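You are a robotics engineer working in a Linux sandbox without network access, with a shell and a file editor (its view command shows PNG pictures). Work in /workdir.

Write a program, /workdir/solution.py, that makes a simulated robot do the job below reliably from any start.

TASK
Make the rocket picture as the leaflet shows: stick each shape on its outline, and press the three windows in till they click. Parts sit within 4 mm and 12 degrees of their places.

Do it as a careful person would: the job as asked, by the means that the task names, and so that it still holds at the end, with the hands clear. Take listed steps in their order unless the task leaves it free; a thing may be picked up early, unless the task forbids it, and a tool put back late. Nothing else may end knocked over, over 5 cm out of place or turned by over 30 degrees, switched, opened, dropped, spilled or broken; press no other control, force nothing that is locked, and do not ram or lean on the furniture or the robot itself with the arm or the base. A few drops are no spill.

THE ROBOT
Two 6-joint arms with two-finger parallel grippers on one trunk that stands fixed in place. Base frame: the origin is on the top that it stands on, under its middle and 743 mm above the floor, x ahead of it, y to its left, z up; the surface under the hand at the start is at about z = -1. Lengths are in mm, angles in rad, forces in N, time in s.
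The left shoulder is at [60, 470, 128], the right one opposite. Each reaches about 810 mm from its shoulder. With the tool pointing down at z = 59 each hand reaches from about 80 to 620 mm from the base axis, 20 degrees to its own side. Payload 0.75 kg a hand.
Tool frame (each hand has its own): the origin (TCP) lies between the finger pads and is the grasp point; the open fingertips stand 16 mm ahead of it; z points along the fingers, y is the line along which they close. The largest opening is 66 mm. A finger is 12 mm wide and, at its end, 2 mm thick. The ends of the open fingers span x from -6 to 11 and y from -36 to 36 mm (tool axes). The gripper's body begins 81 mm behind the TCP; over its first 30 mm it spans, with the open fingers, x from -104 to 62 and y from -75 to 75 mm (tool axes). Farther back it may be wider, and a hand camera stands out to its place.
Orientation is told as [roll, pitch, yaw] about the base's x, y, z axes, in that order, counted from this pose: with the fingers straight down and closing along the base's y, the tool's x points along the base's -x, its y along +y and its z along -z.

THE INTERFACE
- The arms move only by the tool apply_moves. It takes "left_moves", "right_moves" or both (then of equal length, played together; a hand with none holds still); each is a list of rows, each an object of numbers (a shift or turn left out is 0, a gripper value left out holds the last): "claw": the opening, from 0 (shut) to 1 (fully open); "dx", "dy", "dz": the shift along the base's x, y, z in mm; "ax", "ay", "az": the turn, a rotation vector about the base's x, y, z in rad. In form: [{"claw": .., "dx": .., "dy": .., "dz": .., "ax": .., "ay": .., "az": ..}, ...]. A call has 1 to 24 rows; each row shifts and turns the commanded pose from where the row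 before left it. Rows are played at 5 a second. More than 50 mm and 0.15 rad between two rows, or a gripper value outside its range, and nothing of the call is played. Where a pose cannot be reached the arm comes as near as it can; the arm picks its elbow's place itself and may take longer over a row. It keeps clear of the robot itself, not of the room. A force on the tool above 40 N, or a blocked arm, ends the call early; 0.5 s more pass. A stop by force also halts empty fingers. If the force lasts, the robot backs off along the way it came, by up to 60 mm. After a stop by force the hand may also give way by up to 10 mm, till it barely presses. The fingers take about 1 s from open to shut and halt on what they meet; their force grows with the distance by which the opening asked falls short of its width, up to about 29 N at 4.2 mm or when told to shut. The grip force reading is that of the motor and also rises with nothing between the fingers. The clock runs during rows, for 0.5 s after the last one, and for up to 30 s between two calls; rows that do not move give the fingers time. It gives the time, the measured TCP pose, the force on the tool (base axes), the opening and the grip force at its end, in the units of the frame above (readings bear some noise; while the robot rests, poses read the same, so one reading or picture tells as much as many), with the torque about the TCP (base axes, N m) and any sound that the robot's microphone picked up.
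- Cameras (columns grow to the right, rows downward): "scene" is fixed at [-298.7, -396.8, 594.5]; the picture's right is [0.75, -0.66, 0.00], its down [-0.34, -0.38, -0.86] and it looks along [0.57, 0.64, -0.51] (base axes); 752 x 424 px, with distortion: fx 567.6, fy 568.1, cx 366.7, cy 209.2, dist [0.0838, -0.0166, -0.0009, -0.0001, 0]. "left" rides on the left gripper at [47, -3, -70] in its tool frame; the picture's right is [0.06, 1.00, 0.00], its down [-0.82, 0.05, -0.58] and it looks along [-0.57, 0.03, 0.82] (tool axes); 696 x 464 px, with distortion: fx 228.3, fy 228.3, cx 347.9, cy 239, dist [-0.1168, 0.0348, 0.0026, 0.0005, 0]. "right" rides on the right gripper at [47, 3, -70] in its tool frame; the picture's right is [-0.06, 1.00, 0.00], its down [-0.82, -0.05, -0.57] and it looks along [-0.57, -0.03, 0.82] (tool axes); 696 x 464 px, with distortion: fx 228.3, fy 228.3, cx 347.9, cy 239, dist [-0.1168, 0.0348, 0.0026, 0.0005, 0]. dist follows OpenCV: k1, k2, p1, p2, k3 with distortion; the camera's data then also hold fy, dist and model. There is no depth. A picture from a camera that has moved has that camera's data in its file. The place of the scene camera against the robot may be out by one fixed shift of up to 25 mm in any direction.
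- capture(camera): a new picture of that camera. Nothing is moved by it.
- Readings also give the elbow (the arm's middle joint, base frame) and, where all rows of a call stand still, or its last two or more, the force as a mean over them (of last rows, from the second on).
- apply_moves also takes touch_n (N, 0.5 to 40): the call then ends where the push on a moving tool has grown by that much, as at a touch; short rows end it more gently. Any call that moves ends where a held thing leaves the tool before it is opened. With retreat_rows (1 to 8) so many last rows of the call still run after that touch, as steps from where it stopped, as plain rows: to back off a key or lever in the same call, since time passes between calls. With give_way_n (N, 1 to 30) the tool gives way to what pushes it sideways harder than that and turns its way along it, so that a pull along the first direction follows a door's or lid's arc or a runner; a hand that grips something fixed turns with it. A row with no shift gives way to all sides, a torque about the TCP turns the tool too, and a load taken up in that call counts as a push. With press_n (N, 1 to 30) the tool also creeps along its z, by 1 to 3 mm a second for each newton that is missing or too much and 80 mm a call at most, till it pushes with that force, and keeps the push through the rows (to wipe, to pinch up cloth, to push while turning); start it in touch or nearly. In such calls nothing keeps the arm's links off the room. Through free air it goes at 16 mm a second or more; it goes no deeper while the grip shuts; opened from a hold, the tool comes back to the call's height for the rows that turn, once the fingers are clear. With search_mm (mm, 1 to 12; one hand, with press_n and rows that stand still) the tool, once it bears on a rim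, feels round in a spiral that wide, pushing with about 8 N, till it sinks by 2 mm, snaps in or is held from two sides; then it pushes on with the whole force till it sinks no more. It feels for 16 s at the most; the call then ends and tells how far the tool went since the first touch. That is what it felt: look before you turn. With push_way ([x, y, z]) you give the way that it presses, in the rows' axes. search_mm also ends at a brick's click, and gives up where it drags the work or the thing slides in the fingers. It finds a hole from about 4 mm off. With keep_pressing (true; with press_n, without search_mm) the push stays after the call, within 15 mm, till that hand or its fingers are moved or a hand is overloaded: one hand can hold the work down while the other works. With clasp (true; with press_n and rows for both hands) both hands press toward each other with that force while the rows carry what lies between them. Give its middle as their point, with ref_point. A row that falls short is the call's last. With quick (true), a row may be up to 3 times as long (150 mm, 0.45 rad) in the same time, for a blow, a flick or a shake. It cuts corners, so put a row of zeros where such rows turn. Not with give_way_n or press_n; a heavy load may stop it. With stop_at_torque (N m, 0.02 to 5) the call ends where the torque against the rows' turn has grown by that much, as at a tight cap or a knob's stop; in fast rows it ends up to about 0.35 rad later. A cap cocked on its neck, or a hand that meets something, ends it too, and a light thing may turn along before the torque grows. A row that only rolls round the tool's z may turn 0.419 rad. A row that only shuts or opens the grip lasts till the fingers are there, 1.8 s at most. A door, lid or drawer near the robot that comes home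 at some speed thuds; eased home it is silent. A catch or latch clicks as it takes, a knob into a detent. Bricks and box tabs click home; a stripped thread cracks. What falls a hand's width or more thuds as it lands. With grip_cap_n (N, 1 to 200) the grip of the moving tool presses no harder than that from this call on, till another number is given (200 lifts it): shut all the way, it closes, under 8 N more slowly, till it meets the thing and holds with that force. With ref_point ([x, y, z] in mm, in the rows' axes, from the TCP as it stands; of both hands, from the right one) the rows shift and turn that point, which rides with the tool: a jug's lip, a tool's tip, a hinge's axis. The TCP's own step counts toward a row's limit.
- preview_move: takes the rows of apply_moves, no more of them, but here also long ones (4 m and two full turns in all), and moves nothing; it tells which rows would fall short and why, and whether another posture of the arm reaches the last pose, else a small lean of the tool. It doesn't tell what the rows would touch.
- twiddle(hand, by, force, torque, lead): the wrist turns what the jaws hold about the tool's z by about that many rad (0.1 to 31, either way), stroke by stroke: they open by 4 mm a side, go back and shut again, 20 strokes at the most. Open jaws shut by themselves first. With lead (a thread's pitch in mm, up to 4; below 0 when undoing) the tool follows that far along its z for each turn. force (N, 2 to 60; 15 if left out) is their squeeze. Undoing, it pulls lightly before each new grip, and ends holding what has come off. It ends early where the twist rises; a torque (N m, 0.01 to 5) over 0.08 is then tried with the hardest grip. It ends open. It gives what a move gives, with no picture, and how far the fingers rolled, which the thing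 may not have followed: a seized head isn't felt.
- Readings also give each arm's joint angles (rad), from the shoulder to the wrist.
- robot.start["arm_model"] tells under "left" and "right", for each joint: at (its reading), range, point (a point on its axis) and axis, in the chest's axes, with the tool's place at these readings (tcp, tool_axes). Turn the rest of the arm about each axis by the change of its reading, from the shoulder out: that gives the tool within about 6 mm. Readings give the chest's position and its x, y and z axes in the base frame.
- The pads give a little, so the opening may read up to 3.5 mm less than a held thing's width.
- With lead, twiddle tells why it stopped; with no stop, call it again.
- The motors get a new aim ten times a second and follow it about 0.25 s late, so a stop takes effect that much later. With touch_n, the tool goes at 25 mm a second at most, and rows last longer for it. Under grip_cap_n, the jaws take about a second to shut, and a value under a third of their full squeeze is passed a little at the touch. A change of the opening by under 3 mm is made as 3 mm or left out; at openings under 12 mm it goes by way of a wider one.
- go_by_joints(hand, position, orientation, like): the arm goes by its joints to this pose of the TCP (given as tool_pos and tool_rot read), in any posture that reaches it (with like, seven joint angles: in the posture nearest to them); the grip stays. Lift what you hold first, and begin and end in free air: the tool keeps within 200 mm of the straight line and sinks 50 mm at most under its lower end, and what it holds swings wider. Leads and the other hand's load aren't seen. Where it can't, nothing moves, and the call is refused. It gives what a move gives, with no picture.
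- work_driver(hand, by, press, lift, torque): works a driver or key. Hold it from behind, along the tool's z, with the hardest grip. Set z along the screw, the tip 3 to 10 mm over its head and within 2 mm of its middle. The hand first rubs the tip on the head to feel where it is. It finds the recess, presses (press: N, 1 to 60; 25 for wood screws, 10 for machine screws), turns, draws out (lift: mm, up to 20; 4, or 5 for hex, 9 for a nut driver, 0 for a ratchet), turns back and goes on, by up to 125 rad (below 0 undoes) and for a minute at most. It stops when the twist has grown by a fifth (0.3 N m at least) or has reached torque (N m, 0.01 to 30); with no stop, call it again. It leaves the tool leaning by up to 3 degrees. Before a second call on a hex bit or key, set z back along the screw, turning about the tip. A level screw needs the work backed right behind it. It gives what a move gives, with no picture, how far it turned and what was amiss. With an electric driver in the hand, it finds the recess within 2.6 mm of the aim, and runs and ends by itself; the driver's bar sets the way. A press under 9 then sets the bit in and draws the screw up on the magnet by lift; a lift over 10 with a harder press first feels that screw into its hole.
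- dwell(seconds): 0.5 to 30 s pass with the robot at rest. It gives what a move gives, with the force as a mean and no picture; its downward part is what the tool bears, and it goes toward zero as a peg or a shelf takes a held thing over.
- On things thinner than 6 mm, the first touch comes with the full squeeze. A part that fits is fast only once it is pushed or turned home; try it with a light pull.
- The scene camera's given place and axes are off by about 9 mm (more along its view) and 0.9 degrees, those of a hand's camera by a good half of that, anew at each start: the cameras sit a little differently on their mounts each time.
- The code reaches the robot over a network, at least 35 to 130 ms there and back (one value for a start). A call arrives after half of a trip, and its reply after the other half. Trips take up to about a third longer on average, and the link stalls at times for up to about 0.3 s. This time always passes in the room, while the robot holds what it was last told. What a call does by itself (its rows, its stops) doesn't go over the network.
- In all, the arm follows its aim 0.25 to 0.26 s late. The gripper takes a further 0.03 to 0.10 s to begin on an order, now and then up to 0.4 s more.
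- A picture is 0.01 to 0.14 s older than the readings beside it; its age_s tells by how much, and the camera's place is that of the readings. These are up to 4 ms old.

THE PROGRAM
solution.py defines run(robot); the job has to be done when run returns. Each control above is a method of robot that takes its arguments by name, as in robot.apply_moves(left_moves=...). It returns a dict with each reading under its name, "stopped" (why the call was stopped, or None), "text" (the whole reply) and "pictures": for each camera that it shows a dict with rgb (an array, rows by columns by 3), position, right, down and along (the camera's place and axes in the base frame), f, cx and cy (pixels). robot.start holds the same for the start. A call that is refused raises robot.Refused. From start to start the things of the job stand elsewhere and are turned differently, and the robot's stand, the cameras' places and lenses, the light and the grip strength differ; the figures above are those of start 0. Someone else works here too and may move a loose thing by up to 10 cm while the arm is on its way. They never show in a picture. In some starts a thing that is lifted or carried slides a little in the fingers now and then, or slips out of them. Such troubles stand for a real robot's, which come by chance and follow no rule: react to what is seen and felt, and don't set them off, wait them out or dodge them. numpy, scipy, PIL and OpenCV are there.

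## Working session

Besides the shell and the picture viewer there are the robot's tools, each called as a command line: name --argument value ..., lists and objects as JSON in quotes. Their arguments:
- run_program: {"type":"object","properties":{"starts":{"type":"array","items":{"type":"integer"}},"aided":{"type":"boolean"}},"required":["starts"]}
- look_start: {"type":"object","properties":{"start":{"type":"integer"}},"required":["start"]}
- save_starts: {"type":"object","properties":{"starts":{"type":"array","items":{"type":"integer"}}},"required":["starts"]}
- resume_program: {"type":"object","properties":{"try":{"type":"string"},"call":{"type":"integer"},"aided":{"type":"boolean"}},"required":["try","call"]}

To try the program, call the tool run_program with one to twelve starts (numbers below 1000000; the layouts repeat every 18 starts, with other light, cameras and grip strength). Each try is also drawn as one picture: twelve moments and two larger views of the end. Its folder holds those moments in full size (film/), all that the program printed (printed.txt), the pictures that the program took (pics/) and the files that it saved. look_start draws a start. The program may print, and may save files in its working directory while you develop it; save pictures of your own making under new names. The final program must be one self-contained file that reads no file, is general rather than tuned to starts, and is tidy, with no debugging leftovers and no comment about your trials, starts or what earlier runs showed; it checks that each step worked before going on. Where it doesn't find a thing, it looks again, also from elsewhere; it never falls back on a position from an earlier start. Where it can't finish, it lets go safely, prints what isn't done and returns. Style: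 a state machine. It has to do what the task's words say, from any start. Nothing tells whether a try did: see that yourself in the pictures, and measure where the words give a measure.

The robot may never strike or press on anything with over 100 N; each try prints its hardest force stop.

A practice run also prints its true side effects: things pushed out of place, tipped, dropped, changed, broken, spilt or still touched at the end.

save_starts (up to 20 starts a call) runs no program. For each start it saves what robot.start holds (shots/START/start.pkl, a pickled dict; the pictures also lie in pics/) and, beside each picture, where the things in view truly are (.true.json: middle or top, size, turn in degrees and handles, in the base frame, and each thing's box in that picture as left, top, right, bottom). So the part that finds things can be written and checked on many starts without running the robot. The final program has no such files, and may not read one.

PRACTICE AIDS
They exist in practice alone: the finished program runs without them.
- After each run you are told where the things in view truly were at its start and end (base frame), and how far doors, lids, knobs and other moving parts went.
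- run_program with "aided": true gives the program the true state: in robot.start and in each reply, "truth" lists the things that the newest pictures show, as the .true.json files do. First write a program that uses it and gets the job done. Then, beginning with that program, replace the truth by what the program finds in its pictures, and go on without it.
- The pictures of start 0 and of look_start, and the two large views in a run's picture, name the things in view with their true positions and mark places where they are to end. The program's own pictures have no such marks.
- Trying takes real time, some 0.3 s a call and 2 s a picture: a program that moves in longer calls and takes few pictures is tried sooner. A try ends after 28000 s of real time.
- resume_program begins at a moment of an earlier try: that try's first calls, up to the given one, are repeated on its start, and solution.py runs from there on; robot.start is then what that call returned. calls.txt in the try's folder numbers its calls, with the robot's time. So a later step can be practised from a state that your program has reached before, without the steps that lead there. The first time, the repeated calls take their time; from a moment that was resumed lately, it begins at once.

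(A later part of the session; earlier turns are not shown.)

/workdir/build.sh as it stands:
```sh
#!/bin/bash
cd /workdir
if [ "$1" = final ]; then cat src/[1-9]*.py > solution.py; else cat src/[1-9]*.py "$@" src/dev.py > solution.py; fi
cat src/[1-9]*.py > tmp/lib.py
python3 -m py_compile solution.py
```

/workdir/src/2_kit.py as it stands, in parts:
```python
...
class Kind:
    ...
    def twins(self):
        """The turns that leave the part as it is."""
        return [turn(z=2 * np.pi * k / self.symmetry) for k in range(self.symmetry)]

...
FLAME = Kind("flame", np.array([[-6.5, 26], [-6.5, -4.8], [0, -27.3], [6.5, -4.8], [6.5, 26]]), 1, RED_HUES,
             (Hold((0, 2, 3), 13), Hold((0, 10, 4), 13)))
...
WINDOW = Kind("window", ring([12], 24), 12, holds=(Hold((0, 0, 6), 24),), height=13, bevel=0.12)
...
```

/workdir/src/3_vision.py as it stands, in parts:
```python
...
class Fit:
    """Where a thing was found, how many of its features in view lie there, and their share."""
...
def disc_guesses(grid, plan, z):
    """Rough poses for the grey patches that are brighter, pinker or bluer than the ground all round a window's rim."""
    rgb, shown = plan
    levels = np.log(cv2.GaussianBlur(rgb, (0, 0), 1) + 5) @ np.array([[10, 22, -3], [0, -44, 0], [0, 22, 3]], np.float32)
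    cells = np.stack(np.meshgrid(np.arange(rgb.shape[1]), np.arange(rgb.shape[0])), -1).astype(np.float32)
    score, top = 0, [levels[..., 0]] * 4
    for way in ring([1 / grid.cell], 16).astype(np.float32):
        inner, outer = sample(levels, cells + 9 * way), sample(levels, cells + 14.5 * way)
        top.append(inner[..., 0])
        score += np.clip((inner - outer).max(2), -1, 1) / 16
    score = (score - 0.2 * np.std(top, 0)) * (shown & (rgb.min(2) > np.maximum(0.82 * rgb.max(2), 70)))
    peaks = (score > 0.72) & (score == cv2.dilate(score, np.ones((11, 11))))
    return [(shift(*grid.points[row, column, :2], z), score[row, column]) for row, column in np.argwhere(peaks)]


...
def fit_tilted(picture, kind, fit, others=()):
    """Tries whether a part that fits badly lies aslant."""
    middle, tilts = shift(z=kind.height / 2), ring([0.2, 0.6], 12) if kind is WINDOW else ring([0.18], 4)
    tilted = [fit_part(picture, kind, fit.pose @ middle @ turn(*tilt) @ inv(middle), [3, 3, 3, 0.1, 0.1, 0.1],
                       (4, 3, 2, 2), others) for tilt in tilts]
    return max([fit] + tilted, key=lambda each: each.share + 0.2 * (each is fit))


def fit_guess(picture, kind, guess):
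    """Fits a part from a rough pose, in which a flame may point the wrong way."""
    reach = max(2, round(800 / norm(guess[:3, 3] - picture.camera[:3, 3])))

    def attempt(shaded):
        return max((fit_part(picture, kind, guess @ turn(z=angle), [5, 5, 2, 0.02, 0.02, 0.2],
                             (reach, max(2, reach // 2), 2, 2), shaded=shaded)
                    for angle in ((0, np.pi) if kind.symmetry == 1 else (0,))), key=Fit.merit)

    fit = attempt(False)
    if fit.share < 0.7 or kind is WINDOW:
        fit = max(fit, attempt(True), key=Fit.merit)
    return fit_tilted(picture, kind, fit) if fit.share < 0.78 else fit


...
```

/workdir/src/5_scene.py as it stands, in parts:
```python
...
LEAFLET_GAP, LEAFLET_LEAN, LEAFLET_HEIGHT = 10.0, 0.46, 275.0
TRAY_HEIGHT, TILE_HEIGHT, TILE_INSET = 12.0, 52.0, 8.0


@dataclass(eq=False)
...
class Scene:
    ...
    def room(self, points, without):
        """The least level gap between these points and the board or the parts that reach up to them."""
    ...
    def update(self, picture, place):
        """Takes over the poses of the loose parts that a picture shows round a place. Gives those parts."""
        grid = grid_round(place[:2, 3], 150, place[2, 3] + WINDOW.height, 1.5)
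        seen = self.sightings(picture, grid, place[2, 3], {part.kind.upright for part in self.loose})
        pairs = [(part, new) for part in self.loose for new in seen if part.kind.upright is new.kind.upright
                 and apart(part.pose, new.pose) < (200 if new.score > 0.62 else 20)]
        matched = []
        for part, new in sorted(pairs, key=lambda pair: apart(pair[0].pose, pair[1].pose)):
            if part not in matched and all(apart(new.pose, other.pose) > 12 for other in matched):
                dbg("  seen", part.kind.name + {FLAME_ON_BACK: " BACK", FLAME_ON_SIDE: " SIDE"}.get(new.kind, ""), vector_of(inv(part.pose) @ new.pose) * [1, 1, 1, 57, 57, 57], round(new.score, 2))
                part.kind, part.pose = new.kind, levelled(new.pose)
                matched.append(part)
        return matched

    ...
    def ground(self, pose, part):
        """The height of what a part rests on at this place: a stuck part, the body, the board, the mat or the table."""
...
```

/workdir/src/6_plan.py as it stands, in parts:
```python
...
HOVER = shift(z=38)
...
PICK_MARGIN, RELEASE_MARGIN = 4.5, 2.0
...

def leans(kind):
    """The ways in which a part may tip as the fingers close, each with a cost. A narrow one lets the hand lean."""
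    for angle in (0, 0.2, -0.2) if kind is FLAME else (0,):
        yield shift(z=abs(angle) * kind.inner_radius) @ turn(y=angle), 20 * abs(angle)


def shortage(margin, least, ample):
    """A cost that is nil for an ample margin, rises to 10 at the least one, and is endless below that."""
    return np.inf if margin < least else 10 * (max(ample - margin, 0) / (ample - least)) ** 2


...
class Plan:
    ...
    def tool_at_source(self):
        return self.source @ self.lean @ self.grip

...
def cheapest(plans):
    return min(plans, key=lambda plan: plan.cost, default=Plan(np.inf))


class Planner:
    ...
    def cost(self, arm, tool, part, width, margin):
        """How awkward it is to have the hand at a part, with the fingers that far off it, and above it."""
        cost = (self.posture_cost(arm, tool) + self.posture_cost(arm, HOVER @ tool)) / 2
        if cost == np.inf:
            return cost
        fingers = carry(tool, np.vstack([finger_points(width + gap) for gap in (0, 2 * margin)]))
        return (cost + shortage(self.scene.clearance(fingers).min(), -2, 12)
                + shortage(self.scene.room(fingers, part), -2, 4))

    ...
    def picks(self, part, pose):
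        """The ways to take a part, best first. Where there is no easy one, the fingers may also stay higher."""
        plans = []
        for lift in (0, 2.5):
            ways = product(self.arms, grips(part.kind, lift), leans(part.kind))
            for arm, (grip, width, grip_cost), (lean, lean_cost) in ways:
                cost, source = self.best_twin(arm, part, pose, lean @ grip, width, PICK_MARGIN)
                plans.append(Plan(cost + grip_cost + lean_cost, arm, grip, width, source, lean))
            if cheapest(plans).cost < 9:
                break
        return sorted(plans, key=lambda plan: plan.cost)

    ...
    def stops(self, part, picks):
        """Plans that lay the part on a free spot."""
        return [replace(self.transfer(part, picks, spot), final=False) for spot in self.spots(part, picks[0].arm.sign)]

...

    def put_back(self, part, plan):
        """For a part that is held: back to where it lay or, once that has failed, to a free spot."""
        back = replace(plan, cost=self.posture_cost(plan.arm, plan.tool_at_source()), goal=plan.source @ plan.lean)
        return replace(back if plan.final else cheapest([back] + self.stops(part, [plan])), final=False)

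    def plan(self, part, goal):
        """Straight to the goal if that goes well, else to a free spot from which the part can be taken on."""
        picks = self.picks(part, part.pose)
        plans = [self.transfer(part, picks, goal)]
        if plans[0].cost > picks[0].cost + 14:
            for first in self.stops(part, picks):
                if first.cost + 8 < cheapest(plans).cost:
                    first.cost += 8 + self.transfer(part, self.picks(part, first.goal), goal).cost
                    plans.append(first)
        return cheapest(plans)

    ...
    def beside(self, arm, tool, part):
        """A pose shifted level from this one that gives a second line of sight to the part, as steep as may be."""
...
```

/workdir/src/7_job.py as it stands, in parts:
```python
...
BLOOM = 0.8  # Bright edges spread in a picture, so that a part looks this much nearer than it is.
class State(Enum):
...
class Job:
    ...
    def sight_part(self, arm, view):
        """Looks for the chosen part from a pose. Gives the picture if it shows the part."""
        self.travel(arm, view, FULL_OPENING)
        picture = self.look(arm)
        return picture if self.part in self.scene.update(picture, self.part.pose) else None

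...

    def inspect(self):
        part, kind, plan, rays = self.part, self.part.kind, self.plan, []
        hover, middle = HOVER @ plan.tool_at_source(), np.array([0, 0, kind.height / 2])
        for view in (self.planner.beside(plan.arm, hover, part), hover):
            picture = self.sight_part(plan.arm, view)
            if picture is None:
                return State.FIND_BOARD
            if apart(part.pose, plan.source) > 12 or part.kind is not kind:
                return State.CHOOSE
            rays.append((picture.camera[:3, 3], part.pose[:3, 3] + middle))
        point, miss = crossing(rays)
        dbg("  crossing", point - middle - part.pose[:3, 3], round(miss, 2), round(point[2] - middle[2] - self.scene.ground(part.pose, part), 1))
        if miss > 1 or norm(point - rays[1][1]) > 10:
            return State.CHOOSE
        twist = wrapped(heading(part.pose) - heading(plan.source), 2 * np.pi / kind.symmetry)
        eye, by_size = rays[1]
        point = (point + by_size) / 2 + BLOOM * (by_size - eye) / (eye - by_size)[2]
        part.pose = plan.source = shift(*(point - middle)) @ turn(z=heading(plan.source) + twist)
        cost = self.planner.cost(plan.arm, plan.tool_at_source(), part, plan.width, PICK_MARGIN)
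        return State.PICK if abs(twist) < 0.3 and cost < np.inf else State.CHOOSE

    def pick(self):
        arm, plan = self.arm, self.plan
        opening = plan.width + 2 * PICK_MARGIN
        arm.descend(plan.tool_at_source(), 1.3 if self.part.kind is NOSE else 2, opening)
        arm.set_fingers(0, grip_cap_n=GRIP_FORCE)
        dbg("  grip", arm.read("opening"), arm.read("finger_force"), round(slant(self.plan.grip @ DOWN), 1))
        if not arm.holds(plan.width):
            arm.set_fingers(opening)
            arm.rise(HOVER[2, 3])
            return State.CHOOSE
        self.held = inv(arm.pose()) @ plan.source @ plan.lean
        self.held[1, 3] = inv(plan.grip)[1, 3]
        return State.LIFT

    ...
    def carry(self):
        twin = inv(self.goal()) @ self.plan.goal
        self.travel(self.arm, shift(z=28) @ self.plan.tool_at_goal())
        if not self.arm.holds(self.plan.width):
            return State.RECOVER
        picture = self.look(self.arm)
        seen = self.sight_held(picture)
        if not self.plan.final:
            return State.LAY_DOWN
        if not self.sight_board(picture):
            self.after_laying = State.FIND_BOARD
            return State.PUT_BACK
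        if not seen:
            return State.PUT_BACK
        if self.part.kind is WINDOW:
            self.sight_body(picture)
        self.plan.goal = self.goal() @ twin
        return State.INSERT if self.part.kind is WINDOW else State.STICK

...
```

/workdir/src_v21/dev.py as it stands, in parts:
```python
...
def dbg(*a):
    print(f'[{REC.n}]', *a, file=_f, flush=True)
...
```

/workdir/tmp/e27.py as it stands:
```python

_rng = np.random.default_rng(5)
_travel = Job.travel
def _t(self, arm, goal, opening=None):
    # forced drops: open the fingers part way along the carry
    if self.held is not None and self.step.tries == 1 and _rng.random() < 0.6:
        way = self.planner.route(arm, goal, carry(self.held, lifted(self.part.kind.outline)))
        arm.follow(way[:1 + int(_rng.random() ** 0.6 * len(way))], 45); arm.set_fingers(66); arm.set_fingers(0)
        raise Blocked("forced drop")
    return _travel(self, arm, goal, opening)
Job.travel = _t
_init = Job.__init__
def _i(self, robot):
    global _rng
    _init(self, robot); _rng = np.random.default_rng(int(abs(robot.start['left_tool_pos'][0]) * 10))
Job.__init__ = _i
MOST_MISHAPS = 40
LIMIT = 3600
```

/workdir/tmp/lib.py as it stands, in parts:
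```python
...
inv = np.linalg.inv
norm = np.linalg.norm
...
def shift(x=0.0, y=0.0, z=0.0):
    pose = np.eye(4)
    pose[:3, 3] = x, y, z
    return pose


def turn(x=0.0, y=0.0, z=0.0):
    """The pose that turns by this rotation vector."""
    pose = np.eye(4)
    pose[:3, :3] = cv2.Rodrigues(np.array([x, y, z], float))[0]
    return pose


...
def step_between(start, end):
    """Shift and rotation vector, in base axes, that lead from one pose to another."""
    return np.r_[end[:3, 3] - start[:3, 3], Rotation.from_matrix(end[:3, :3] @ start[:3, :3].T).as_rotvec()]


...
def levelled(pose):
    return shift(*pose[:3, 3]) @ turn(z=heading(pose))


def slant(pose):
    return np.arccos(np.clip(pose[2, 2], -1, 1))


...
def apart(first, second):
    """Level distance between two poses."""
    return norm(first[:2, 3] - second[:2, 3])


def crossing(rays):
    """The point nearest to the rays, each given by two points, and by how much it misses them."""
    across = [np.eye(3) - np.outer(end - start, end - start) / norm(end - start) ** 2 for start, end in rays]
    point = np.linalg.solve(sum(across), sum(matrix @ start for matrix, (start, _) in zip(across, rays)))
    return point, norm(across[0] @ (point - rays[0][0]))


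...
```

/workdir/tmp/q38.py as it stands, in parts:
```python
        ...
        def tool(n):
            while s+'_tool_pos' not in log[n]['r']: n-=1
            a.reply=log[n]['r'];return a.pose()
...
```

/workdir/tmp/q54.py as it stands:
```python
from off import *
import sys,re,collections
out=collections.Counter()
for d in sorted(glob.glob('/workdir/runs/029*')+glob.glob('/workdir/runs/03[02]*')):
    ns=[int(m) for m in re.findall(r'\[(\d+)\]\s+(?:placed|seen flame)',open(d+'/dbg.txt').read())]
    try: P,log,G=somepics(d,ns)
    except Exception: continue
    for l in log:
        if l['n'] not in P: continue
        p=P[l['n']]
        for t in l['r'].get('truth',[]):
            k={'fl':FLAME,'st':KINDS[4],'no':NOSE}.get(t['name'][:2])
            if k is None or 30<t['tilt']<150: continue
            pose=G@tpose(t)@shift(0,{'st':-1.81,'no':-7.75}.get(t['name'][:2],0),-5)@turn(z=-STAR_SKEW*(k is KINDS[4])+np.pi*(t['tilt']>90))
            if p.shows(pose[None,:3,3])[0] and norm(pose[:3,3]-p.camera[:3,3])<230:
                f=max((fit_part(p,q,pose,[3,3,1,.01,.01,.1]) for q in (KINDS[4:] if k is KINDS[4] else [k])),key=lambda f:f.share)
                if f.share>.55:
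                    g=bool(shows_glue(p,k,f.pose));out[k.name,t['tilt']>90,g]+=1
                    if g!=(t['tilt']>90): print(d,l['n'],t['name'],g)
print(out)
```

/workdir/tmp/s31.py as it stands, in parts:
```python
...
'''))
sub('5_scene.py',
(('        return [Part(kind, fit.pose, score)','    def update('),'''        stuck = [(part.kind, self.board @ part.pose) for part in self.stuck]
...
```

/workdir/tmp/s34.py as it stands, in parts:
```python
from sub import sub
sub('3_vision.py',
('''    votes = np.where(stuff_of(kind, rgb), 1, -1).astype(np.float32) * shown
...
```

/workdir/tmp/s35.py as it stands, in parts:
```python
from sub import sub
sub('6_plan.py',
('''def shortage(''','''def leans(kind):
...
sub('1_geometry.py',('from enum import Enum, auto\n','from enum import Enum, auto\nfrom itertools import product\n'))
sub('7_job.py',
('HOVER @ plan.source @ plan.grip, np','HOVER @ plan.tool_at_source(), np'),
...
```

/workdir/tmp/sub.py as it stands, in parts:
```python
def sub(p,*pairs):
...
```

View /workdir/tmp/a.png

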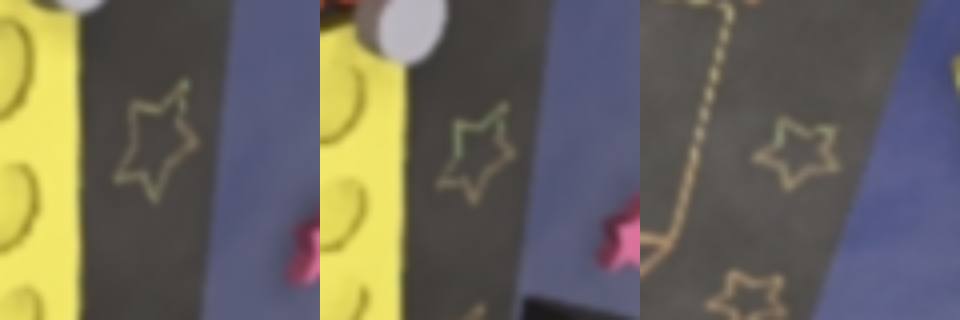

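```bash
cd /workdir/tmp && python - <<'E'
from sub import sub
sub('3_vision.py',('''    levels = np.log(cv2.GaussianBlur(rgb, (0, 0), 1) + 5) @''','''    without_lines = cv2.morphologyEx(cv2.GaussianBlur(rgb, (0, 0), 0.6), cv2.MORPH_OPEN, np.ones((5, 5)))
    levels = np.log(cv2.GaussianBlur(without_lines, (0, 0), 0.8) + 5)
    levels = levels @'''),
('''    if fit.share < 0.7 or kind is WINDOW:
        fit = max(fit, attempt(True), key=Fit.merit)
    return fit_tilted(picture, kind, fit) if fit.share < 0.78 else fit
''','''    if fit.share < 0.78:
        fit = fit_tilted(picture, kind, fit)
    return max(fit, attempt(True), key=Fit.merit) if fit.share < 0.7 or slant(fit.pose) > 0.05 or kind is WINDOW else fit
'''))
sub('5_scene.py',('''                part.kind, part.pose = new.kind, levelled(new.pose)
''','''                middle = shift(z=new.kind.height / 2)
                part.kind = new.kind
                part.pose = new.pose if slant(new.pose) > ASLANT else levelled(new.pose @ middle) @ inv(middle)
'''),('TILE_INSET = 12.0, 52.0, 8.0\n','TILE_INSET = 12.0, 52.0, 8.0\nASLANT = 0.3  # A part that seems to lean less than this is taken as level.\n'))
sub('6_plan.py',(('def leans','def shortage'),'''def leans(kind):
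    """The ways in which a part may tip as the fingers close. A narrow one lets the hand lean."""
    angles = (0, 0.2, -0.2) if kind is FLAME else (0,)
    return [shift(z=abs(angle) * kind.inner_radius) @ turn(y=angle) for angle in angles]


'''),('(lean, lean_cost) in ways','lean in ways'),(' + lean_cost',''),
('''                + shortage(self.scene.room(fingers, part), -2, 4))''','''                + shortage(self.scene.room(fingers, part), -2, 4) + shortage(-abs(tool[2, 1]), -0.31, 0))'''))
sub('7_job.py',(('    def inspect(self','    def pick('),'''    def inspect(self):
        """Measures the part from two sides, where the lines of sight cross. The second view is above the grip."""
        part, kind, plan, rays = self.part, self.part.kind, self.plan, []
        hover = HOVER @ plan.tool_at_source()
        for view in (self.planner.beside(plan.arm, hover, part), hover):
            picture = self.sight_part(plan.arm, view)
            if picture is None:
                return State.FIND_BOARD
            if apart(part.pose, plan.source) > 12 or part.kind is not kind:
                return State.CHOOSE
            rays.append((picture.camera[:3, 3], carry(part.pose, np.array([0, 0, kind.height / 2]))))
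        (point, miss), (eye, by_size) = crossing(rays), rays[1]
        dbg("  crossing", point - by_size, round(miss, 2), round(point[2] - kind.height / 2 - self.scene.ground(part.pose, part), 1))
        if miss > 1 or norm(point - by_size) > 10:
            return State.CHOOSE
        found = shift(*((point - by_size) / 2 + BLOOM * (by_size - eye) / (eye - by_size)[2])) @ part.pose
        turns = [norm(step_between(plan.source, found @ twin)[3:]) for twin in kind.twins]
        part.pose = plan.source = found @ kind.twins[np.argmin(turns)]
        cost = self.planner.cost(plan.arm, plan.tool_at_source(), part, plan.width, PICK_MARGIN)
        return State.PICK if min(turns) < 0.3 and cost < np.inf else State.CHOOSE

'''),
('''        if not seen:
            return State.PUT_BACK
''','''        if not seen:
            self.plan.final = False
            return State.PUT_BACK
'''))
sub('6_plan.py',(('    def put_back','    def plan('),'''    def put_back(self, part, plan):
        """For a part that is held: back to where it lay or, if it is no longer bound for the board, to a free spot."""
        back = replace(plan, cost=1000, goal=plan.source @ plan.lean, final=False)
        return back if plan.final else cheapest([back] + self.stops(part, [replace(plan, cost=0)]))

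'''))
E
timeout 380 python q58.py 2>&1 | tail -12
```

```text
('flat', 'far') 109 found 0.97 aslant 0.00 tilt [0.04 0.13 0.41] dz [-1.55  0.19 10.2 ] score [0.58 0.75 0.85]
('flat', 'near') 24 found 0.79 aslant 0.00 tilt [0.03 0.09 0.44] dz [-2.56 -0.76  3.04] score [0.51 0.75 0.88]
('in', 'far') 74 found 0.95 aslant 0.00 tilt [ 0.02  0.22 15.53] dz [-2.73 -0.1   0.7 ] score [0.74 0.91 0.98]
('in', 'near') 54 found 0.91 aslant 0.00 tilt [ 0.04  9.58 12.81] dz [-10.99  -0.84   0.59] score [0.68 0.89 0.97]
('tilt', 'far') 56 found 0.88 aslant 0.00 tilt [ 0.04 12.55 36.48] dz [-3.51 -2.55 -1.42] score [0.6  0.74 0.83]
('tilt', 'near') 30 found 0.77 aslant 0.00 tilt [ 0.06 16.08 36.73] dz [-2.97 -2.2  -1.02] score [0.62 0.84 0.88]
('top', 'far') 18 found 1.00 aslant 0.00 tilt [ 0.01  0.11 12.55] dz [-3.8  -3.4  -3.13] score [0.76 0.87 0.92]
('top', 'near') 14 found 1.00 aslant 0.00 tilt [ 0.04  0.24 10.81] dz [-3.57 -3.05 -1.68] score [0.74 0.88 0.92]
57 [('034_start1016', 323, [418.0, -308.0], 0.75), ('034_start1012', 9, [472.0, 235.0], 0.74), ('034_start1016', 351, [471.0, 294.0], 0.72), ('030_start40', 9, [461.0, 233.0], 0.68), ('030_start44', 23, [427.0, -315.0], 0.68), ('034_start1012', 15, [471.0, 242.0], 0.66), ('034_start46', 498, [496.0, -196.0], 0.65), ('032_start1008', 23, [422.0, -261.0], 0.65), ('030_start44', 7, [480.0, 297.0], 0.63), ('034_start1012', 7, [456.0, 231.0], 0.63)]
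```

```bash
cd /workdir/tmp && python - <<'E'
from sub import sub
sub('3_vision.py',('''    without_lines = cv2.morphologyEx(cv2.GaussianBlur(rgb, (0, 0), 0.6), cv2.MORPH_OPEN, np.ones((5, 5)))
    levels = np.log(cv2.GaussianBlur(without_lines, (0, 0), 0.8) + 5)
    levels = levels @''','''    levels = np.log(cv2.GaussianBlur(rgb, (0, 0), 1) + 5)
    levels = levels @'''),
('''        top.append(inner[..., 0])
''','''        top.append(inner[..., 0].copy())
        inner[..., 0] = np.minimum(inner[..., 0], levels[..., 0])
'''))
sub('5_scene.py',('''                middle = shift(z=new.kind.height / 2)
                part.kind = new.kind
''','''                part.kind, top = new.kind, shift(z=new.kind.height)
'''),('levelled(new.pose @ middle) @ inv(middle)','levelled(new.pose @ top) @ inv(top)'))
E
timeout 380 python q58.py 2>&1 | tail -12
```

```text
('flat', 'far') 109 found 0.99 aslant 0.00 tilt [0.04 0.13 0.41] dz [-1.57  0.23 10.19] score [0.59 0.78 0.88]
('flat', 'near') 24 found 0.83 aslant 0.00 tilt [0.03 0.11 0.41] dz [-2.54 -0.69  2.29] score [0.52 0.78 0.9 ]
('in', 'far') 74 found 0.97 aslant 0.00 tilt [ 0.02  0.14 12.76] dz [-1.62  0.1   0.64] score [0.74 0.91 0.98]
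('in', 'near') 54 found 0.96 aslant 0.00 tilt [ 0.04  0.22 12.79] dz [-10.69  -0.19   0.68] score [0.68 0.88 0.98]
('tilt', 'far') 56 found 0.93 aslant 0.00 tilt [ 0.04 12.52 36.54] dz [-3.47 -2.52 -1.48] score [0.61 0.73 0.82]
('tilt', 'near') 30 found 0.87 aslant 0.00 tilt [ 0.09 16.81 36.98] dz [-2.93 -2.19 -1.1 ] score [0.61 0.76 0.89]
('top', 'far') 18 found 1.00 aslant 0.00 tilt [ 0.01  0.11 12.55] dz [-3.65 -3.38 -3.04] score [0.75 0.87 0.92]
('top', 'near') 14 found 1.00 aslant 0.00 tilt [ 0.04  0.24 10.81] dz [-3.57 -3.05 -1.68] score [0.74 0.88 0.92]
27 [('030_start40', 15, [469.0, 244.0], 0.74), ('030_start40', 9, [461.0, 233.0], 0.68), ('030_start44', 7, [480.0, 297.0], 0.64), ('030_start40', 7, [455.0, 234.0], 0.63), ('034_start1012', 9, [464.0, 233.0], 0.63), ('034_start1016', 369, [473.0, 294.0], 0.62), ('030_start44', 9, [485.0, 300.0], 0.62), ('034_start1012', 7, [456.0, 231.0], 0.62), ('030_start44', 15, [484.0, 306.0], 0.61), ('034_start1016', 305, [468.0, 294.0], 0.6)]
```

```bash
cd /workdir && sed -i 's/KINDS\[4:\]/KINDS[3:7]/; s/KINDS\[4\]/KINDS[3]/g' tmp/q54.py; ./build.sh tmp/e27.py
```

```text
(no output)
```

run_program --starts '[46,1003,1012,1014,1016]' --aided true

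```text
start 46: the program ran to its end; ended at 1163 s after 550 calls; force stops 0; side effects: none; picture: runs/037_start46/film.png
truly, at the start (base frame, mm): picture board middle [222.0, 104.0, -6.0], turned 87.0 degrees; rocket body middle [258.0, 414.0, -5.0], turned -100.0 degrees; nose cone middle [406.0, 6.0, -3.0], turned -71.0 degrees; flame shape middle [370.0, 346.0, -3.0], turned 114.0 degrees; flame shape middle [464.0, 296.0, -3.0], turned -41.0 degrees; flame shape middle [216.0, -53.0, -3.0], turned -46.0 degrees; flame shape middle [446.0, -110.0, -3.0], turned 55.0 degrees; star shape middle [311.0, -70.0, -3.0], turned 122.0 degrees; star shape middle [234.0, 271.0, -3.0], turned -21.0 degrees; star shape middle [81.0, -78.0, -5.0], turned -116.0 degrees; star shape middle [393.0, 279.0, -3.0], turned 155.0 degrees; window disc middle [368.0, -163.0, -2.0], turned 148.0 degrees; window disc middle [412.0, -175.0, -2.0], turned 176.0 degrees; window disc middle [405.0, 151.0, -2.0], turned -87.0 degrees; letter tile middle [223.0, -365.0, 17.0], turned -91.0 degrees; letter tile middle [308.0, -366.0, 17.0], turned -91.0 degrees
truly, at the end (base frame, mm): picture board middle [220.0, 106.0, -6.0], turned 86.0 degrees; rocket body middle [212.0, 106.0, 1.0], turned -94.0 degrees; nose cone middle [138.0, 104.0, 1.0], turned -153.0 degrees; flame shape middle [302.0, 87.0, 1.0], turned 77.0 degrees; flame shape middle [305.0, 114.0, 1.0], turned 95.0 degrees; flame shape middle [299.0, 61.0, 1.0], turned 60.0 degrees; flame shape middle [303.0, 141.0, 1.0], turned 113.0 degrees; star shape middle [116.0, 45.0, 1.0], turned 86.0 degrees; star shape middle [156.0, 180.0, 1.0], turned 14.0 degrees; star shape middle [202.0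, 36.0, 1.0], turned 158.0 degrees; star shape middle [246.0, 175.0, 1.0], turned 87.0 degrees; window disc middle [174.0, 109.0, 8.0], turned 46.0 degrees; window disc middle [212.0, 106.0, 8.0], turned -128.0 degrees; window disc middle [250.0, 104.0, 8.0], turned -63.0 degrees; letter tile middle [307.0, -428.0, 17.0], turned -91.0 degrees; letter tile middle [306.0, -490.0, 17.0], turned -91.0 degrees
Stopped in CARRY: forced drop
Stopped in CARRY: forced drop
Stopped in CARRY: forced drop
Stopped in CARRY: forced drop
Stopped in CARRY: forced drop
Stopped in CARRY: forced drop
Stopped in CARRY: forced drop
JUDGE 13/13 r0.6/0 n1.1/1 f1.6/0 f0.6/0 f0.9/1 f1.9/0 s0.3/0 s2.5/0 s0.8/0 s1.3/1 w0.2/14 w0.6/14 w0.1/14

start 1003: the program ran to its end; ended at 1701 s after 749 calls; force stops 0; side effects: none; picture: runs/037_start1003/film.png
truly, at the start (base frame, mm): picture board middle [349.0, 56.0, -5.0], turned -89.0 degrees; rocket body middle [348.0, 249.0, -2.0], turned 26.0 degrees; nose cone middle [172.0, -147.0, -3.0], turned -81.0 degrees; flame shape middle [140.0, 186.0, -3.0], turned 44.0 degrees; flame shape middle [461.0, 268.0, -2.0], turned 145.0 degrees; flame shape middle [305.0, -307.0, -3.0], turned -11.0 degrees; flame shape middle [97.0, -31.0, -3.0], turned 82.0 degrees; star shape middle [411.0, -149.0, -2.0], turned 105.0 degrees; star shape middle [327.0, 371.0, -3.0], turned 146.0 degrees; star shape middle [263.0, -147.0, -2.0], turned 132.0 degrees; star shape middle [436.0, 348.0, -2.0], turned -91.0 degrees; window disc middle [175.0, 77.0, -2.0], turned 109.0 degrees; window disc middle [356.0, -154.0, 0.0], turned -155.0 degrees; window disc middle [431.0, -300.0, -2.0], turned -104.0 degrees; leaflet middle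 [611.0, 63.0, 124.0], turned -89.0 degrees; letter tile middle [337.0, -367.0, 19.0], turned -90.0 degrees
truly, at the end (base frame, mm): picture board middle [345.0, 62.0, -5.0], turned -90.0 degrees; rocket body middle [353.0, 62.0, 2.0], turned 90.0 degrees; nose cone middle [428.0, 69.0, 2.0], turned 30.0 degrees; flame shape middle [261.0, 75.0, 2.0], turned -98.0 degrees; flame shape middle [262.0, 102.0, 2.0], turned -116.0 degrees; flame shape middle [258.0, 48.0, 2.0], turned -81.0 degrees; flame shape middle [264.0, 20.0, 2.0], turned -63.0 degrees; star shape middle [446.0, 132.0, 2.0], turned -90.0 degrees; star shape middle [412.0, -5.0, 2.0], turned -18.0 degrees; star shape middle [354.0, 132.0, 2.0], turned 126.0 degrees; star shape middle [322.0, -6.0, 2.0], turned -18.0 degrees; window disc middle [315.0, 62.0, 10.0], turned 140.0 degrees; window disc middle [353.0, 62.0, 10.0], turned -155.0 degrees; window disc middle [391.0, 62.0, 10.0], turned 5.0 degrees; letter tile middle [337.0, -429.0, 19.0], turned -90.0 degrees; letter tile middle [337.0, -367.0, 19.0], turned -90.0 degrees
Stopped in CARRY: forced drop
Stopped in CARRY: forced drop
Stopped in CARRY: forced drop
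Stopped in CARRY: forced drop
Stopped in CARRY: forced drop
Stopped in CARRY: forced drop
JUDGE 13/13 r0.0/0 n1.4/0 f0.9/1 f0.9/1 f2.4/0 f2.1/0 s2.3/0 s0.8/0 s1.9/0 s0.5/0 w0.0/15 w0.0/15 w0.0/15

start 1012: the program ran to its end; ended at 1403 s after 623 calls; force stops 0; side effects: none; picture: runs/037_start1012/film.png
truly, at the start (base frame, mm): picture board middle [279.0, 55.0, -2.0], turned -83.0 degrees; rocket body middle [331.0, 262.0, 1.0], turned 10.0 degrees; nose cone middle [376.0, -240.0, 1.0], turned 6.0 degrees; flame shape middle [86.0, 296.0, 0.0], turned 121.0 degrees; flame shape middle [206.0, 384.0, -1.0], turned 68.0 degrees; flame shape middle [40.0, 82.0, -1.0], turned -154.0 degrees; flame shape middle [420.0, -137.0, 1.0], turned -3.0 degrees; star shape middle [366.0, -134.0, 1.0], turned -77.0 degrees; star shape middle [325.0, 380.0, 0.0], turned 176.0 degrees; star shape middle [262.0, -202.0, 1.0], turned 97.0 degrees; star shape middle [236.0, 265.0, 1.0], turned -46.0 degrees; window disc middle [392.0, -84.0, 2.0], turned -173.0 degrees; window disc middle [186.0, -99.0, 2.0], turned 39.0 degrees; window disc middle [295.0, -85.0, 2.0], turned -100.0 degrees; leaflet middle [548.0, 88.0, 127.0], turned -83.0 degrees; letter tile middle [319.0, -346.0, 21.0], turned -83.0 degrees
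truly, at the end (base frame, mm): picture board middle [277.0, 59.0, -2.0], turned -83.0 degrees; rocket body middle [283.0, 59.0, 5.0], turned -83.0 degrees; nose cone middle [376.0, -240.0, 1.0], turned 6.0 degrees; flame shape middle [195.0, 35.0, 5.0], turned -73.0 degrees; flame shape middle [200.0, 9.0, 5.0], turned -56.0 degrees; flame shape middle [191.0, 88.0, 5.0], turned -111.0 degrees; flame shape middle [191.0, 62.0, 5.0], turned -92.0 degrees; star shape middle [366.0, -134.0, 1.0], turned -77.0 degrees; star shape middle [325.0, 380.0, 0.0], turned 176.0 degrees; star shape middle [262.0, -202.0, 1.0], turned 97.0 degrees; star shape middle [236.0, 265.0, 1.0], turned -46.0 degrees; window disc middle [392.0, -84.0, 2.0], turned -173.0 degrees; window disc middle [321.0, 64.0, 12.0], turned -23.0 degrees; window disc middle [283.0, 59.0, 12.0], turned 11.0 degrees; letter tile middle [327.0, -408.0, 21.0], turned -83.0 degrees; letter tile middle [334.0, -470.0, 21.0], turned -83.0 degrees
Stopped in CARRY: forced drop
Stopped in CARRY: forced drop
Stopped in CARRY: forced drop
Stopped in CARRY: forced drop
Stopped in CARRY: forced drop
Stopped in CARRY: forced drop
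Stopped in CARRY: forced drop
Not done: window, window, nose, pink star, green star, blue star, gold star
JUDGE 7/13 r2.2/0 n317.5/31!! f0.4/1 f0.4/0 f1.1/1 f0.3/0 s134.6/6!! s246.8/29!! s188.4/36!! s141.4/35!! w164.0/4!! w1.8/14 w2.2/14

start 1014: the program ran to its end; ended at 1645 s after 756 calls; force stops 0; side effects: none; picture: runs/037_start1014/film.png
truly, at the start (base frame, mm): picture board middle [346.0, 97.0, 1.0], turned -97.0 degrees; rocket body middle [436.0, 366.0, 4.0], turned 34.0 degrees; nose cone middle [257.0, -225.0, 3.0], turned -44.0 degrees; flame shape middle [126.0, 152.0, 2.0], turned 139.0 degrees; flame shape middle [69.0, 185.0, 2.0], turned -157.0 degrees; flame shape middle [388.0, -62.0, 4.0], turned -177.0 degrees; flame shape middle [375.0, -248.0, 2.0], turned 110.0 degrees; star shape middle [118.0, -78.0, 2.0], turned -135.0 degrees; star shape middle [279.0, 358.0, 4.0], turned 99.0 degrees; star shape middle [128.0, 51.0, 2.0], turned -44.0 degrees; star shape middle [82.0, 265.0, 2.0], turned -147.0 degrees; window disc middle [333.0, 212.0, 5.0], turned 74.0 degrees; window disc middle [361.0, 262.0, 5.0], turned 57.0 degrees; window disc middle [338.0, -115.0, 5.0], turned 126.0 degrees; letter tile middle [287.0, -302.0, 24.0], turned -97.0 degrees; letter tile middle [203.0, -291.0, 24.0], turned -97.0 degrees
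truly, at the end (base frame, mm): picture board middle [342.0, 102.0, 1.0], turned -98.0 degrees; rocket body middle [350.0, 101.0, 8.0], turned 82.0 degrees; nose cone middle [426.0, 98.0, 8.0], turned 22.0 degrees; flame shape middle [256.0, 99.0, 8.0], turned -89.0 degrees; flame shape middle [259.0, 125.0, 8.0], turned -106.0 degrees; flame shape middle [267.0, 153.0, 8.0], turned -124.0 degrees; flame shape middle [254.0, 74.0, 8.0], turned -71.0 degrees; star shape middle [118.0, -78.0, 2.0], turned -135.0 degrees; star shape middle [398.0, 25.0, 8.0], turned 10.0 degrees; star shape middle [365.0, 170.0, 8.0], turned -98.0 degrees; star shape middle [310.0, 37.0, 8.0], turned -98.0 degrees; window disc middle [350.0, 101.0, 15.0], turned 65.0 degrees; window disc middle [313.0, 107.0, 15.0], turned 24.0 degrees; window disc middle [388.0, 96.0, 15.0], turned -8.0 degrees; letter tile middle [360.0, -404.0, 24.0], turned -97.0 degrees; letter tile middle [272.0, -425.0, 24.0], turned -97.0 degrees
Stopped in CARRY: forced drop
Stopped in CARRY: forced drop
Stopped in CARRY: forced drop
Stopped in CARRY: forced drop
Stopped in CARRY: forced drop
Not done: blue star, gold star
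JUDGE 11/13 r0.1/0 n2.3/0 f1.4/0 f2.4/1 f0.8/1 f1.1/0 s222.5/35!! s2.3/36!! s0.7/0 s1.3/0 w0.1/14 w1.1/14 w0.6/14

start 1016: the program ran to its end; ended at 1262 s after 573 calls; force stops 0; side effects: none; picture: runs/037_start1016/film.png
truly, at the start (base frame, mm): picture board middle [301.0, 129.0, -3.0], turned -86.0 degrees; rocket body middle [257.0, 271.0, 0.0], turned -84.0 degrees; nose cone middle [366.0, -73.0, 0.0], turned -91.0 degrees; flame shape middle [303.0, 371.0, 0.0], turned -114.0 degrees; flame shape middle [228.0, 473.0, -2.0], turned 174.0 degrees; flame shape middle [49.0, 156.0, -2.0], turned -84.0 degrees; flame shape middle [263.0, -92.0, 0.0], turned 55.0 degrees; star shape middle [270.0, -226.0, -2.0], turned 101.0 degrees; star shape middle [190.0, 354.0, 0.0], turned 92.0 degrees; star shape middle [143.0, -68.0, -2.0], turned -139.0 degrees; star shape middle [369.0, 301.0, 0.0], turned -68.0 degrees; window disc middle [234.0, -147.0, 1.0], turned 175.0 degrees; window disc middle [360.0, -141.0, 1.0], turned -60.0 degrees; window disc middle [123.0, 273.0, 0.0], turned -109.0 degrees; letter tile middle [321.0, -274.0, 20.0], turned -86.0 degrees; letter tile middle [236.0, -280.0, 20.0], turned -86.0 degrees
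truly, at the end (base frame, mm): picture board middle [294.0, 130.0, -3.0], turned -85.0 degrees; rocket body middle [302.0, 131.0, 4.0], turned -85.0 degrees; nose cone middle [366.0, -73.0, 0.0], turned -91.0 degrees; flame shape middle [209.0, 136.0, 4.0], turned -94.0 degrees; flame shape middle [216.0, 88.0, 4.0], turned -61.0 degrees; flame shape middle [210.0, 110.0, 4.0], turned -77.0 degrees; flame shape middle [208.0, 164.0, 4.0], turned -112.0 degrees; star shape middle [270.0, -226.0, -2.0], turned 101.0 degrees; star shape middle [190.0, 354.0, 0.0], turned 92.0 degrees; star shape middle [143.0, -68.0, -2.0], turned -139.0 degrees; star shape middle [369.0, 301.0, 0.0], turned -68.0 degrees; window disc middle [234.0, -147.0, 1.0], turned 175.0 degrees; window disc middle [360.0, -141.0, 1.0], turned -60.0 degrees; window disc middle [264.0, 128.0, 11.0], turned 126.0 degrees; letter tile middle [331.0, -398.0, 20.0], turned -86.0 degrees; letter tile middle [246.0, -404.0, 20.0], turned -86.0 degrees
Stopped in CARRY: forced drop
Stopped in CARRY: forced drop
Stopped in CARRY: forced drop
Stopped in CARRY: forced drop
Not done: window, window, window, nose, pink star, green star, blue star, gold star
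JUDGE 5/13 r0.3/0 n211.4/6!! f0.6/0 f5.3/3!! f1.2/1 f1.2/0 s283.9/30!! s187.5/33!! s183.4/18!! s95.8/17!! w276.0/4!! w275.7/4!! w0.6/14
```

```bash
cd /workdir && cat > cmp.sh <<'E'
#!/bin/bash
# compact trace after the last TICK_OFF (or from call $2)
grep -vE 'travel|line|lower|descend|  board|>>|seen' $1/dbg.txt | awk -v n=${2:-0} '{c=substr($1,2)+0} n==0&&/TICK_OFF/{b=""} c>=n{b=b"\n"$0} END{print b}' | sed -E 's/  +/ /g; s/^\[[0-9]+\] ([a-z])/\1/; s/\[ /[/g; s/ (flame|window|body|nose|[a-z]+ star)$//; s/([0-9]\.[0-9])[0-9]/\1/g' | tr '\n' ';' | sed -E 's/;(\[[0-9]+\] CHOOSE)/\n\1/g' | head -${3:-7}; echo
E
chmod +x cmp.sh; for r in 1012 1014 1016; do echo == $r; ./cmp.sh runs/037_start$r 0 6; done
```

```text
== 1012
;[337] TICK_OFF
[337] CHOOSE;plans [(1.3, True), (1.3, True)];[338] INSPECT;crossing [-0.0 0.3 -0.7 ] 0.2 0.1;[344] PICK;grip 22.8 20.5 0.0;[346] LIFT;[347] CARRY;[350] !! stopped forced drop;[350] RECOVER;[352] FIND_BOARD;[357] LOOK_ROUND
[359] CHOOSE;plans [(1.1, True), (0.0, True)];[360] INSPECT;crossing [0.1 -0.1 -0.5] 0.0 0.2;[364] PICK;grip 22.8 19.9 0.0;[366] LIFT;[367] CARRY;held [0.2 -1.6 -0.0 0.0 0.1 0. ] 43 0.9 22.8;body [0.2 0.3 0.0 -0.0 -0.0 0.1] 105 0.9;[369] INSERT;landed [-0.9 1.7 -1.4];[378] CHECK;placed [0.0 0.4 -0.0] 0.0 47 0.7 0.0;[380] PRESS
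[391] CHOOSE;plans [(0.0, True)];[392] INSPECT;crossing [0.6 -1.5 -5.4] 0.3 -8.5
[396] CHOOSE;plans [(7.6, True)];[397] INSPECT;crossing [0.5 -0.1 -1.3] 0.0 -5.4;[401] PICK;grip 22.8 20.0 0.0;[403] LIFT;[404] CARRY;held [-0.1 0.3 0.0 -0.0 -0.0 -0. ] 37 0.9 22.8;body [0.0 -0.2 0.0 0.0 0.0 -0.3] 114 1.0;[406] INSERT;landed [-0.1 0.6 -3.0];[415] CHECK;placed [0.2 0.9 -0.0] 0.0 54 0.8 0.0;[417] PRESS
[429] CHOOSE;plans [(0.2, True)];[430] INSPECT;crossing [-0.0 -0.6 -2.0] 0.1 -6.0

== 1014
;[410] TICK_OFF
[410] CHOOSE;plans [(0.3, True)];[411] INSPECT;crossing [0.1 -0.1 -0.1] 0.2 0.4;[415] PICK;grip 20.9 20.8 0.0;[417] LIFT;[418] CARRY;[421] !! stopped forced drop;[421] RECOVER;[423] FIND_BOARD;[425] LOOK_ROUND
[428] CHOOSE;plans [(0.3, True)];[429] INSPECT;crossing [0.0 -0.0 -0.2] 0.0 0.1;[433] PICK;grip 20.9 20.8 0.0;[435] LIFT;[437] CARRY;held [0.8 -2.4 0.0 0.1 0.0 -2.2 ] 46 0.9 20.9;[439] STICK;landed [-0.1 0.3 -1.4];[447] CHECK;placed [-1.5 -0.7 -0.0] 0.1 48 0.8 0.0;placed [-1.9 -1.5 0.0] 0.1 50 1.0 0.0;[452] FIND_BOARD;[454] LOOK_ROUND
[457] CHOOSE;plans [(1.2, True)];[458] INSPECT;crossing [-0.1 -0.2 -0.9] 0.0 -0.3;[462] PICK;grip 21.2 20.8 0.0;[464] LIFT;[466] CARRY;held [0.1 0.0 0.0 0.2 -0.0 1.0] 47 1.0 21.2;[468] STICK;landed [0.5 0.3 -1.6];[476] CHECK;placed [-0.4 0.5 -0. ] 0.5 56 0.9 0.0;placed [-0.7 -0.2 0.0] 0.5 50 1.0 0.0;[481] FIND_BOARD;[483] LOOK_ROUND
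[486] CHOOSE;plans [(1.3, True)];[487] INSPECT;crossing [-0.0 0.1 -0.3] 0.0 0.6;[492] PICK;grip 20.9 20.5 0.0;[494] LIFT;[496] CARRY;held [0.7 0.3 -0.0 -0.0 -0.0 -2.0] 49 1.0 20.9;[498] STICK;landed [0.4 0.0 -1.0];[506] CHECK;placed [-0.1 0.4 -0. ] 0.3 58 0.9 0.0;placed [0.3 -0.2 0.0] 0.1 50 1.0 0.0;[510] FIND_BOARD;[512] LOOK_ROUND
[515] CHOOSE;plans [(1.3, True)];[516] INSPECT;crossing [0.2 0.2 -1.4] 0.1 0.0;[521] PICK;grip 20.9 19.8 0.0;[523] LIFT;[525] CARRY;held [0.6 -0.1 0.0 0.1 0.0 -1.5] 46 1.0 20.9;[527] STICK;landed [-0.1 1.0 -0.8];[536] CHECK;placed [-0.7 -0.3 0. ] 0.0 56 0.9 0.0;placed [-0.4 -0.8 0.0] 0.0 50 1.0 0.0;[540] FIND_BOARD;[542] LOOK_ROUND

== 1016
;[245] TICK_OFF
[245] CHOOSE;plans [(10.3, True), (10.3, True), (0.0, True)];[246] INSPECT;crossing [-0.2 0.3 1.1] 0.0 -1.8;[250] PICK;grip 22.8 20.0 0.0;[252] LIFT;[253] CARRY;[256] !! stopped forced drop;[256] RECOVER;[258] FIND_BOARD;[260] LOOK_ROUND
[262] CHOOSE;plans [(10.2, True), (10.2, True), (0.1, True)];[263] INSPECT;crossing [0.0 -0.4 -1.5] 0.0 -0.7;[267] PICK;grip 22.4 20.6 0.0;[269] LIFT;[270] CARRY;held [0.1 -0.8 0.0 -0.0 0.0 -0. ] 39 0.8 22.8;body [0.6 0.0 0.1 0.1 0.0 0.1] 94 0.9;[272] INSERT;landed [0.2 0.0 -2.3];[283] CHECK;placed [-0.6 -0.3 -0.0] 0.0 46 0.7 0.0;[285] PRESS
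[295] CHOOSE;plans [(0.1, True)];[296] INSPECT;crossing [0.1 -0.0 -0.6] 0.0 -4.4;[300] PICK;grip 22.4 20.3 0.0;[302] LIFT;[303] CARRY;held [-0.1 0.1 -0.0 0.0 -0.0 0. ] 38 0.9 22.4;body [-0.6 1.0 0.0 -0.0 -0.0 -0.4] 90 0.9;[305] INSERT;landed [-0.5 0.2 -1.5];[317] CHECK;placed [0.3 -1.8 0. ] 0.0 51 0.8 0.0;[319] PRESS
[331] CHOOSE;plans [(0.2, True)];[332] INSPECT;crossing [-0.0 -0.0 -0.1] 0.0 -6.2
[336] CHOOSE;plans [(7.7, True)];[337] INSPECT;crossing [-0. -0.1 -0.2] 0.1 -4.4;[341] PICK;grip 22.8 20.8 0.0;[343] LIFT;[344] CARRY;held [-0.1 -0.0 0.0 -0.0 -0.0 0. ] 37 0.8 22.8;body [-0.1 0.4 0.0 -0.0 0. 0.3] 85 0.9;[346] INSERT;landed [-0.6 0.0 -2.2];[360] CHECK;placed [0.8 -1.9 0. ] 0.0 48 0.7 0.0;[362] PRESS
```

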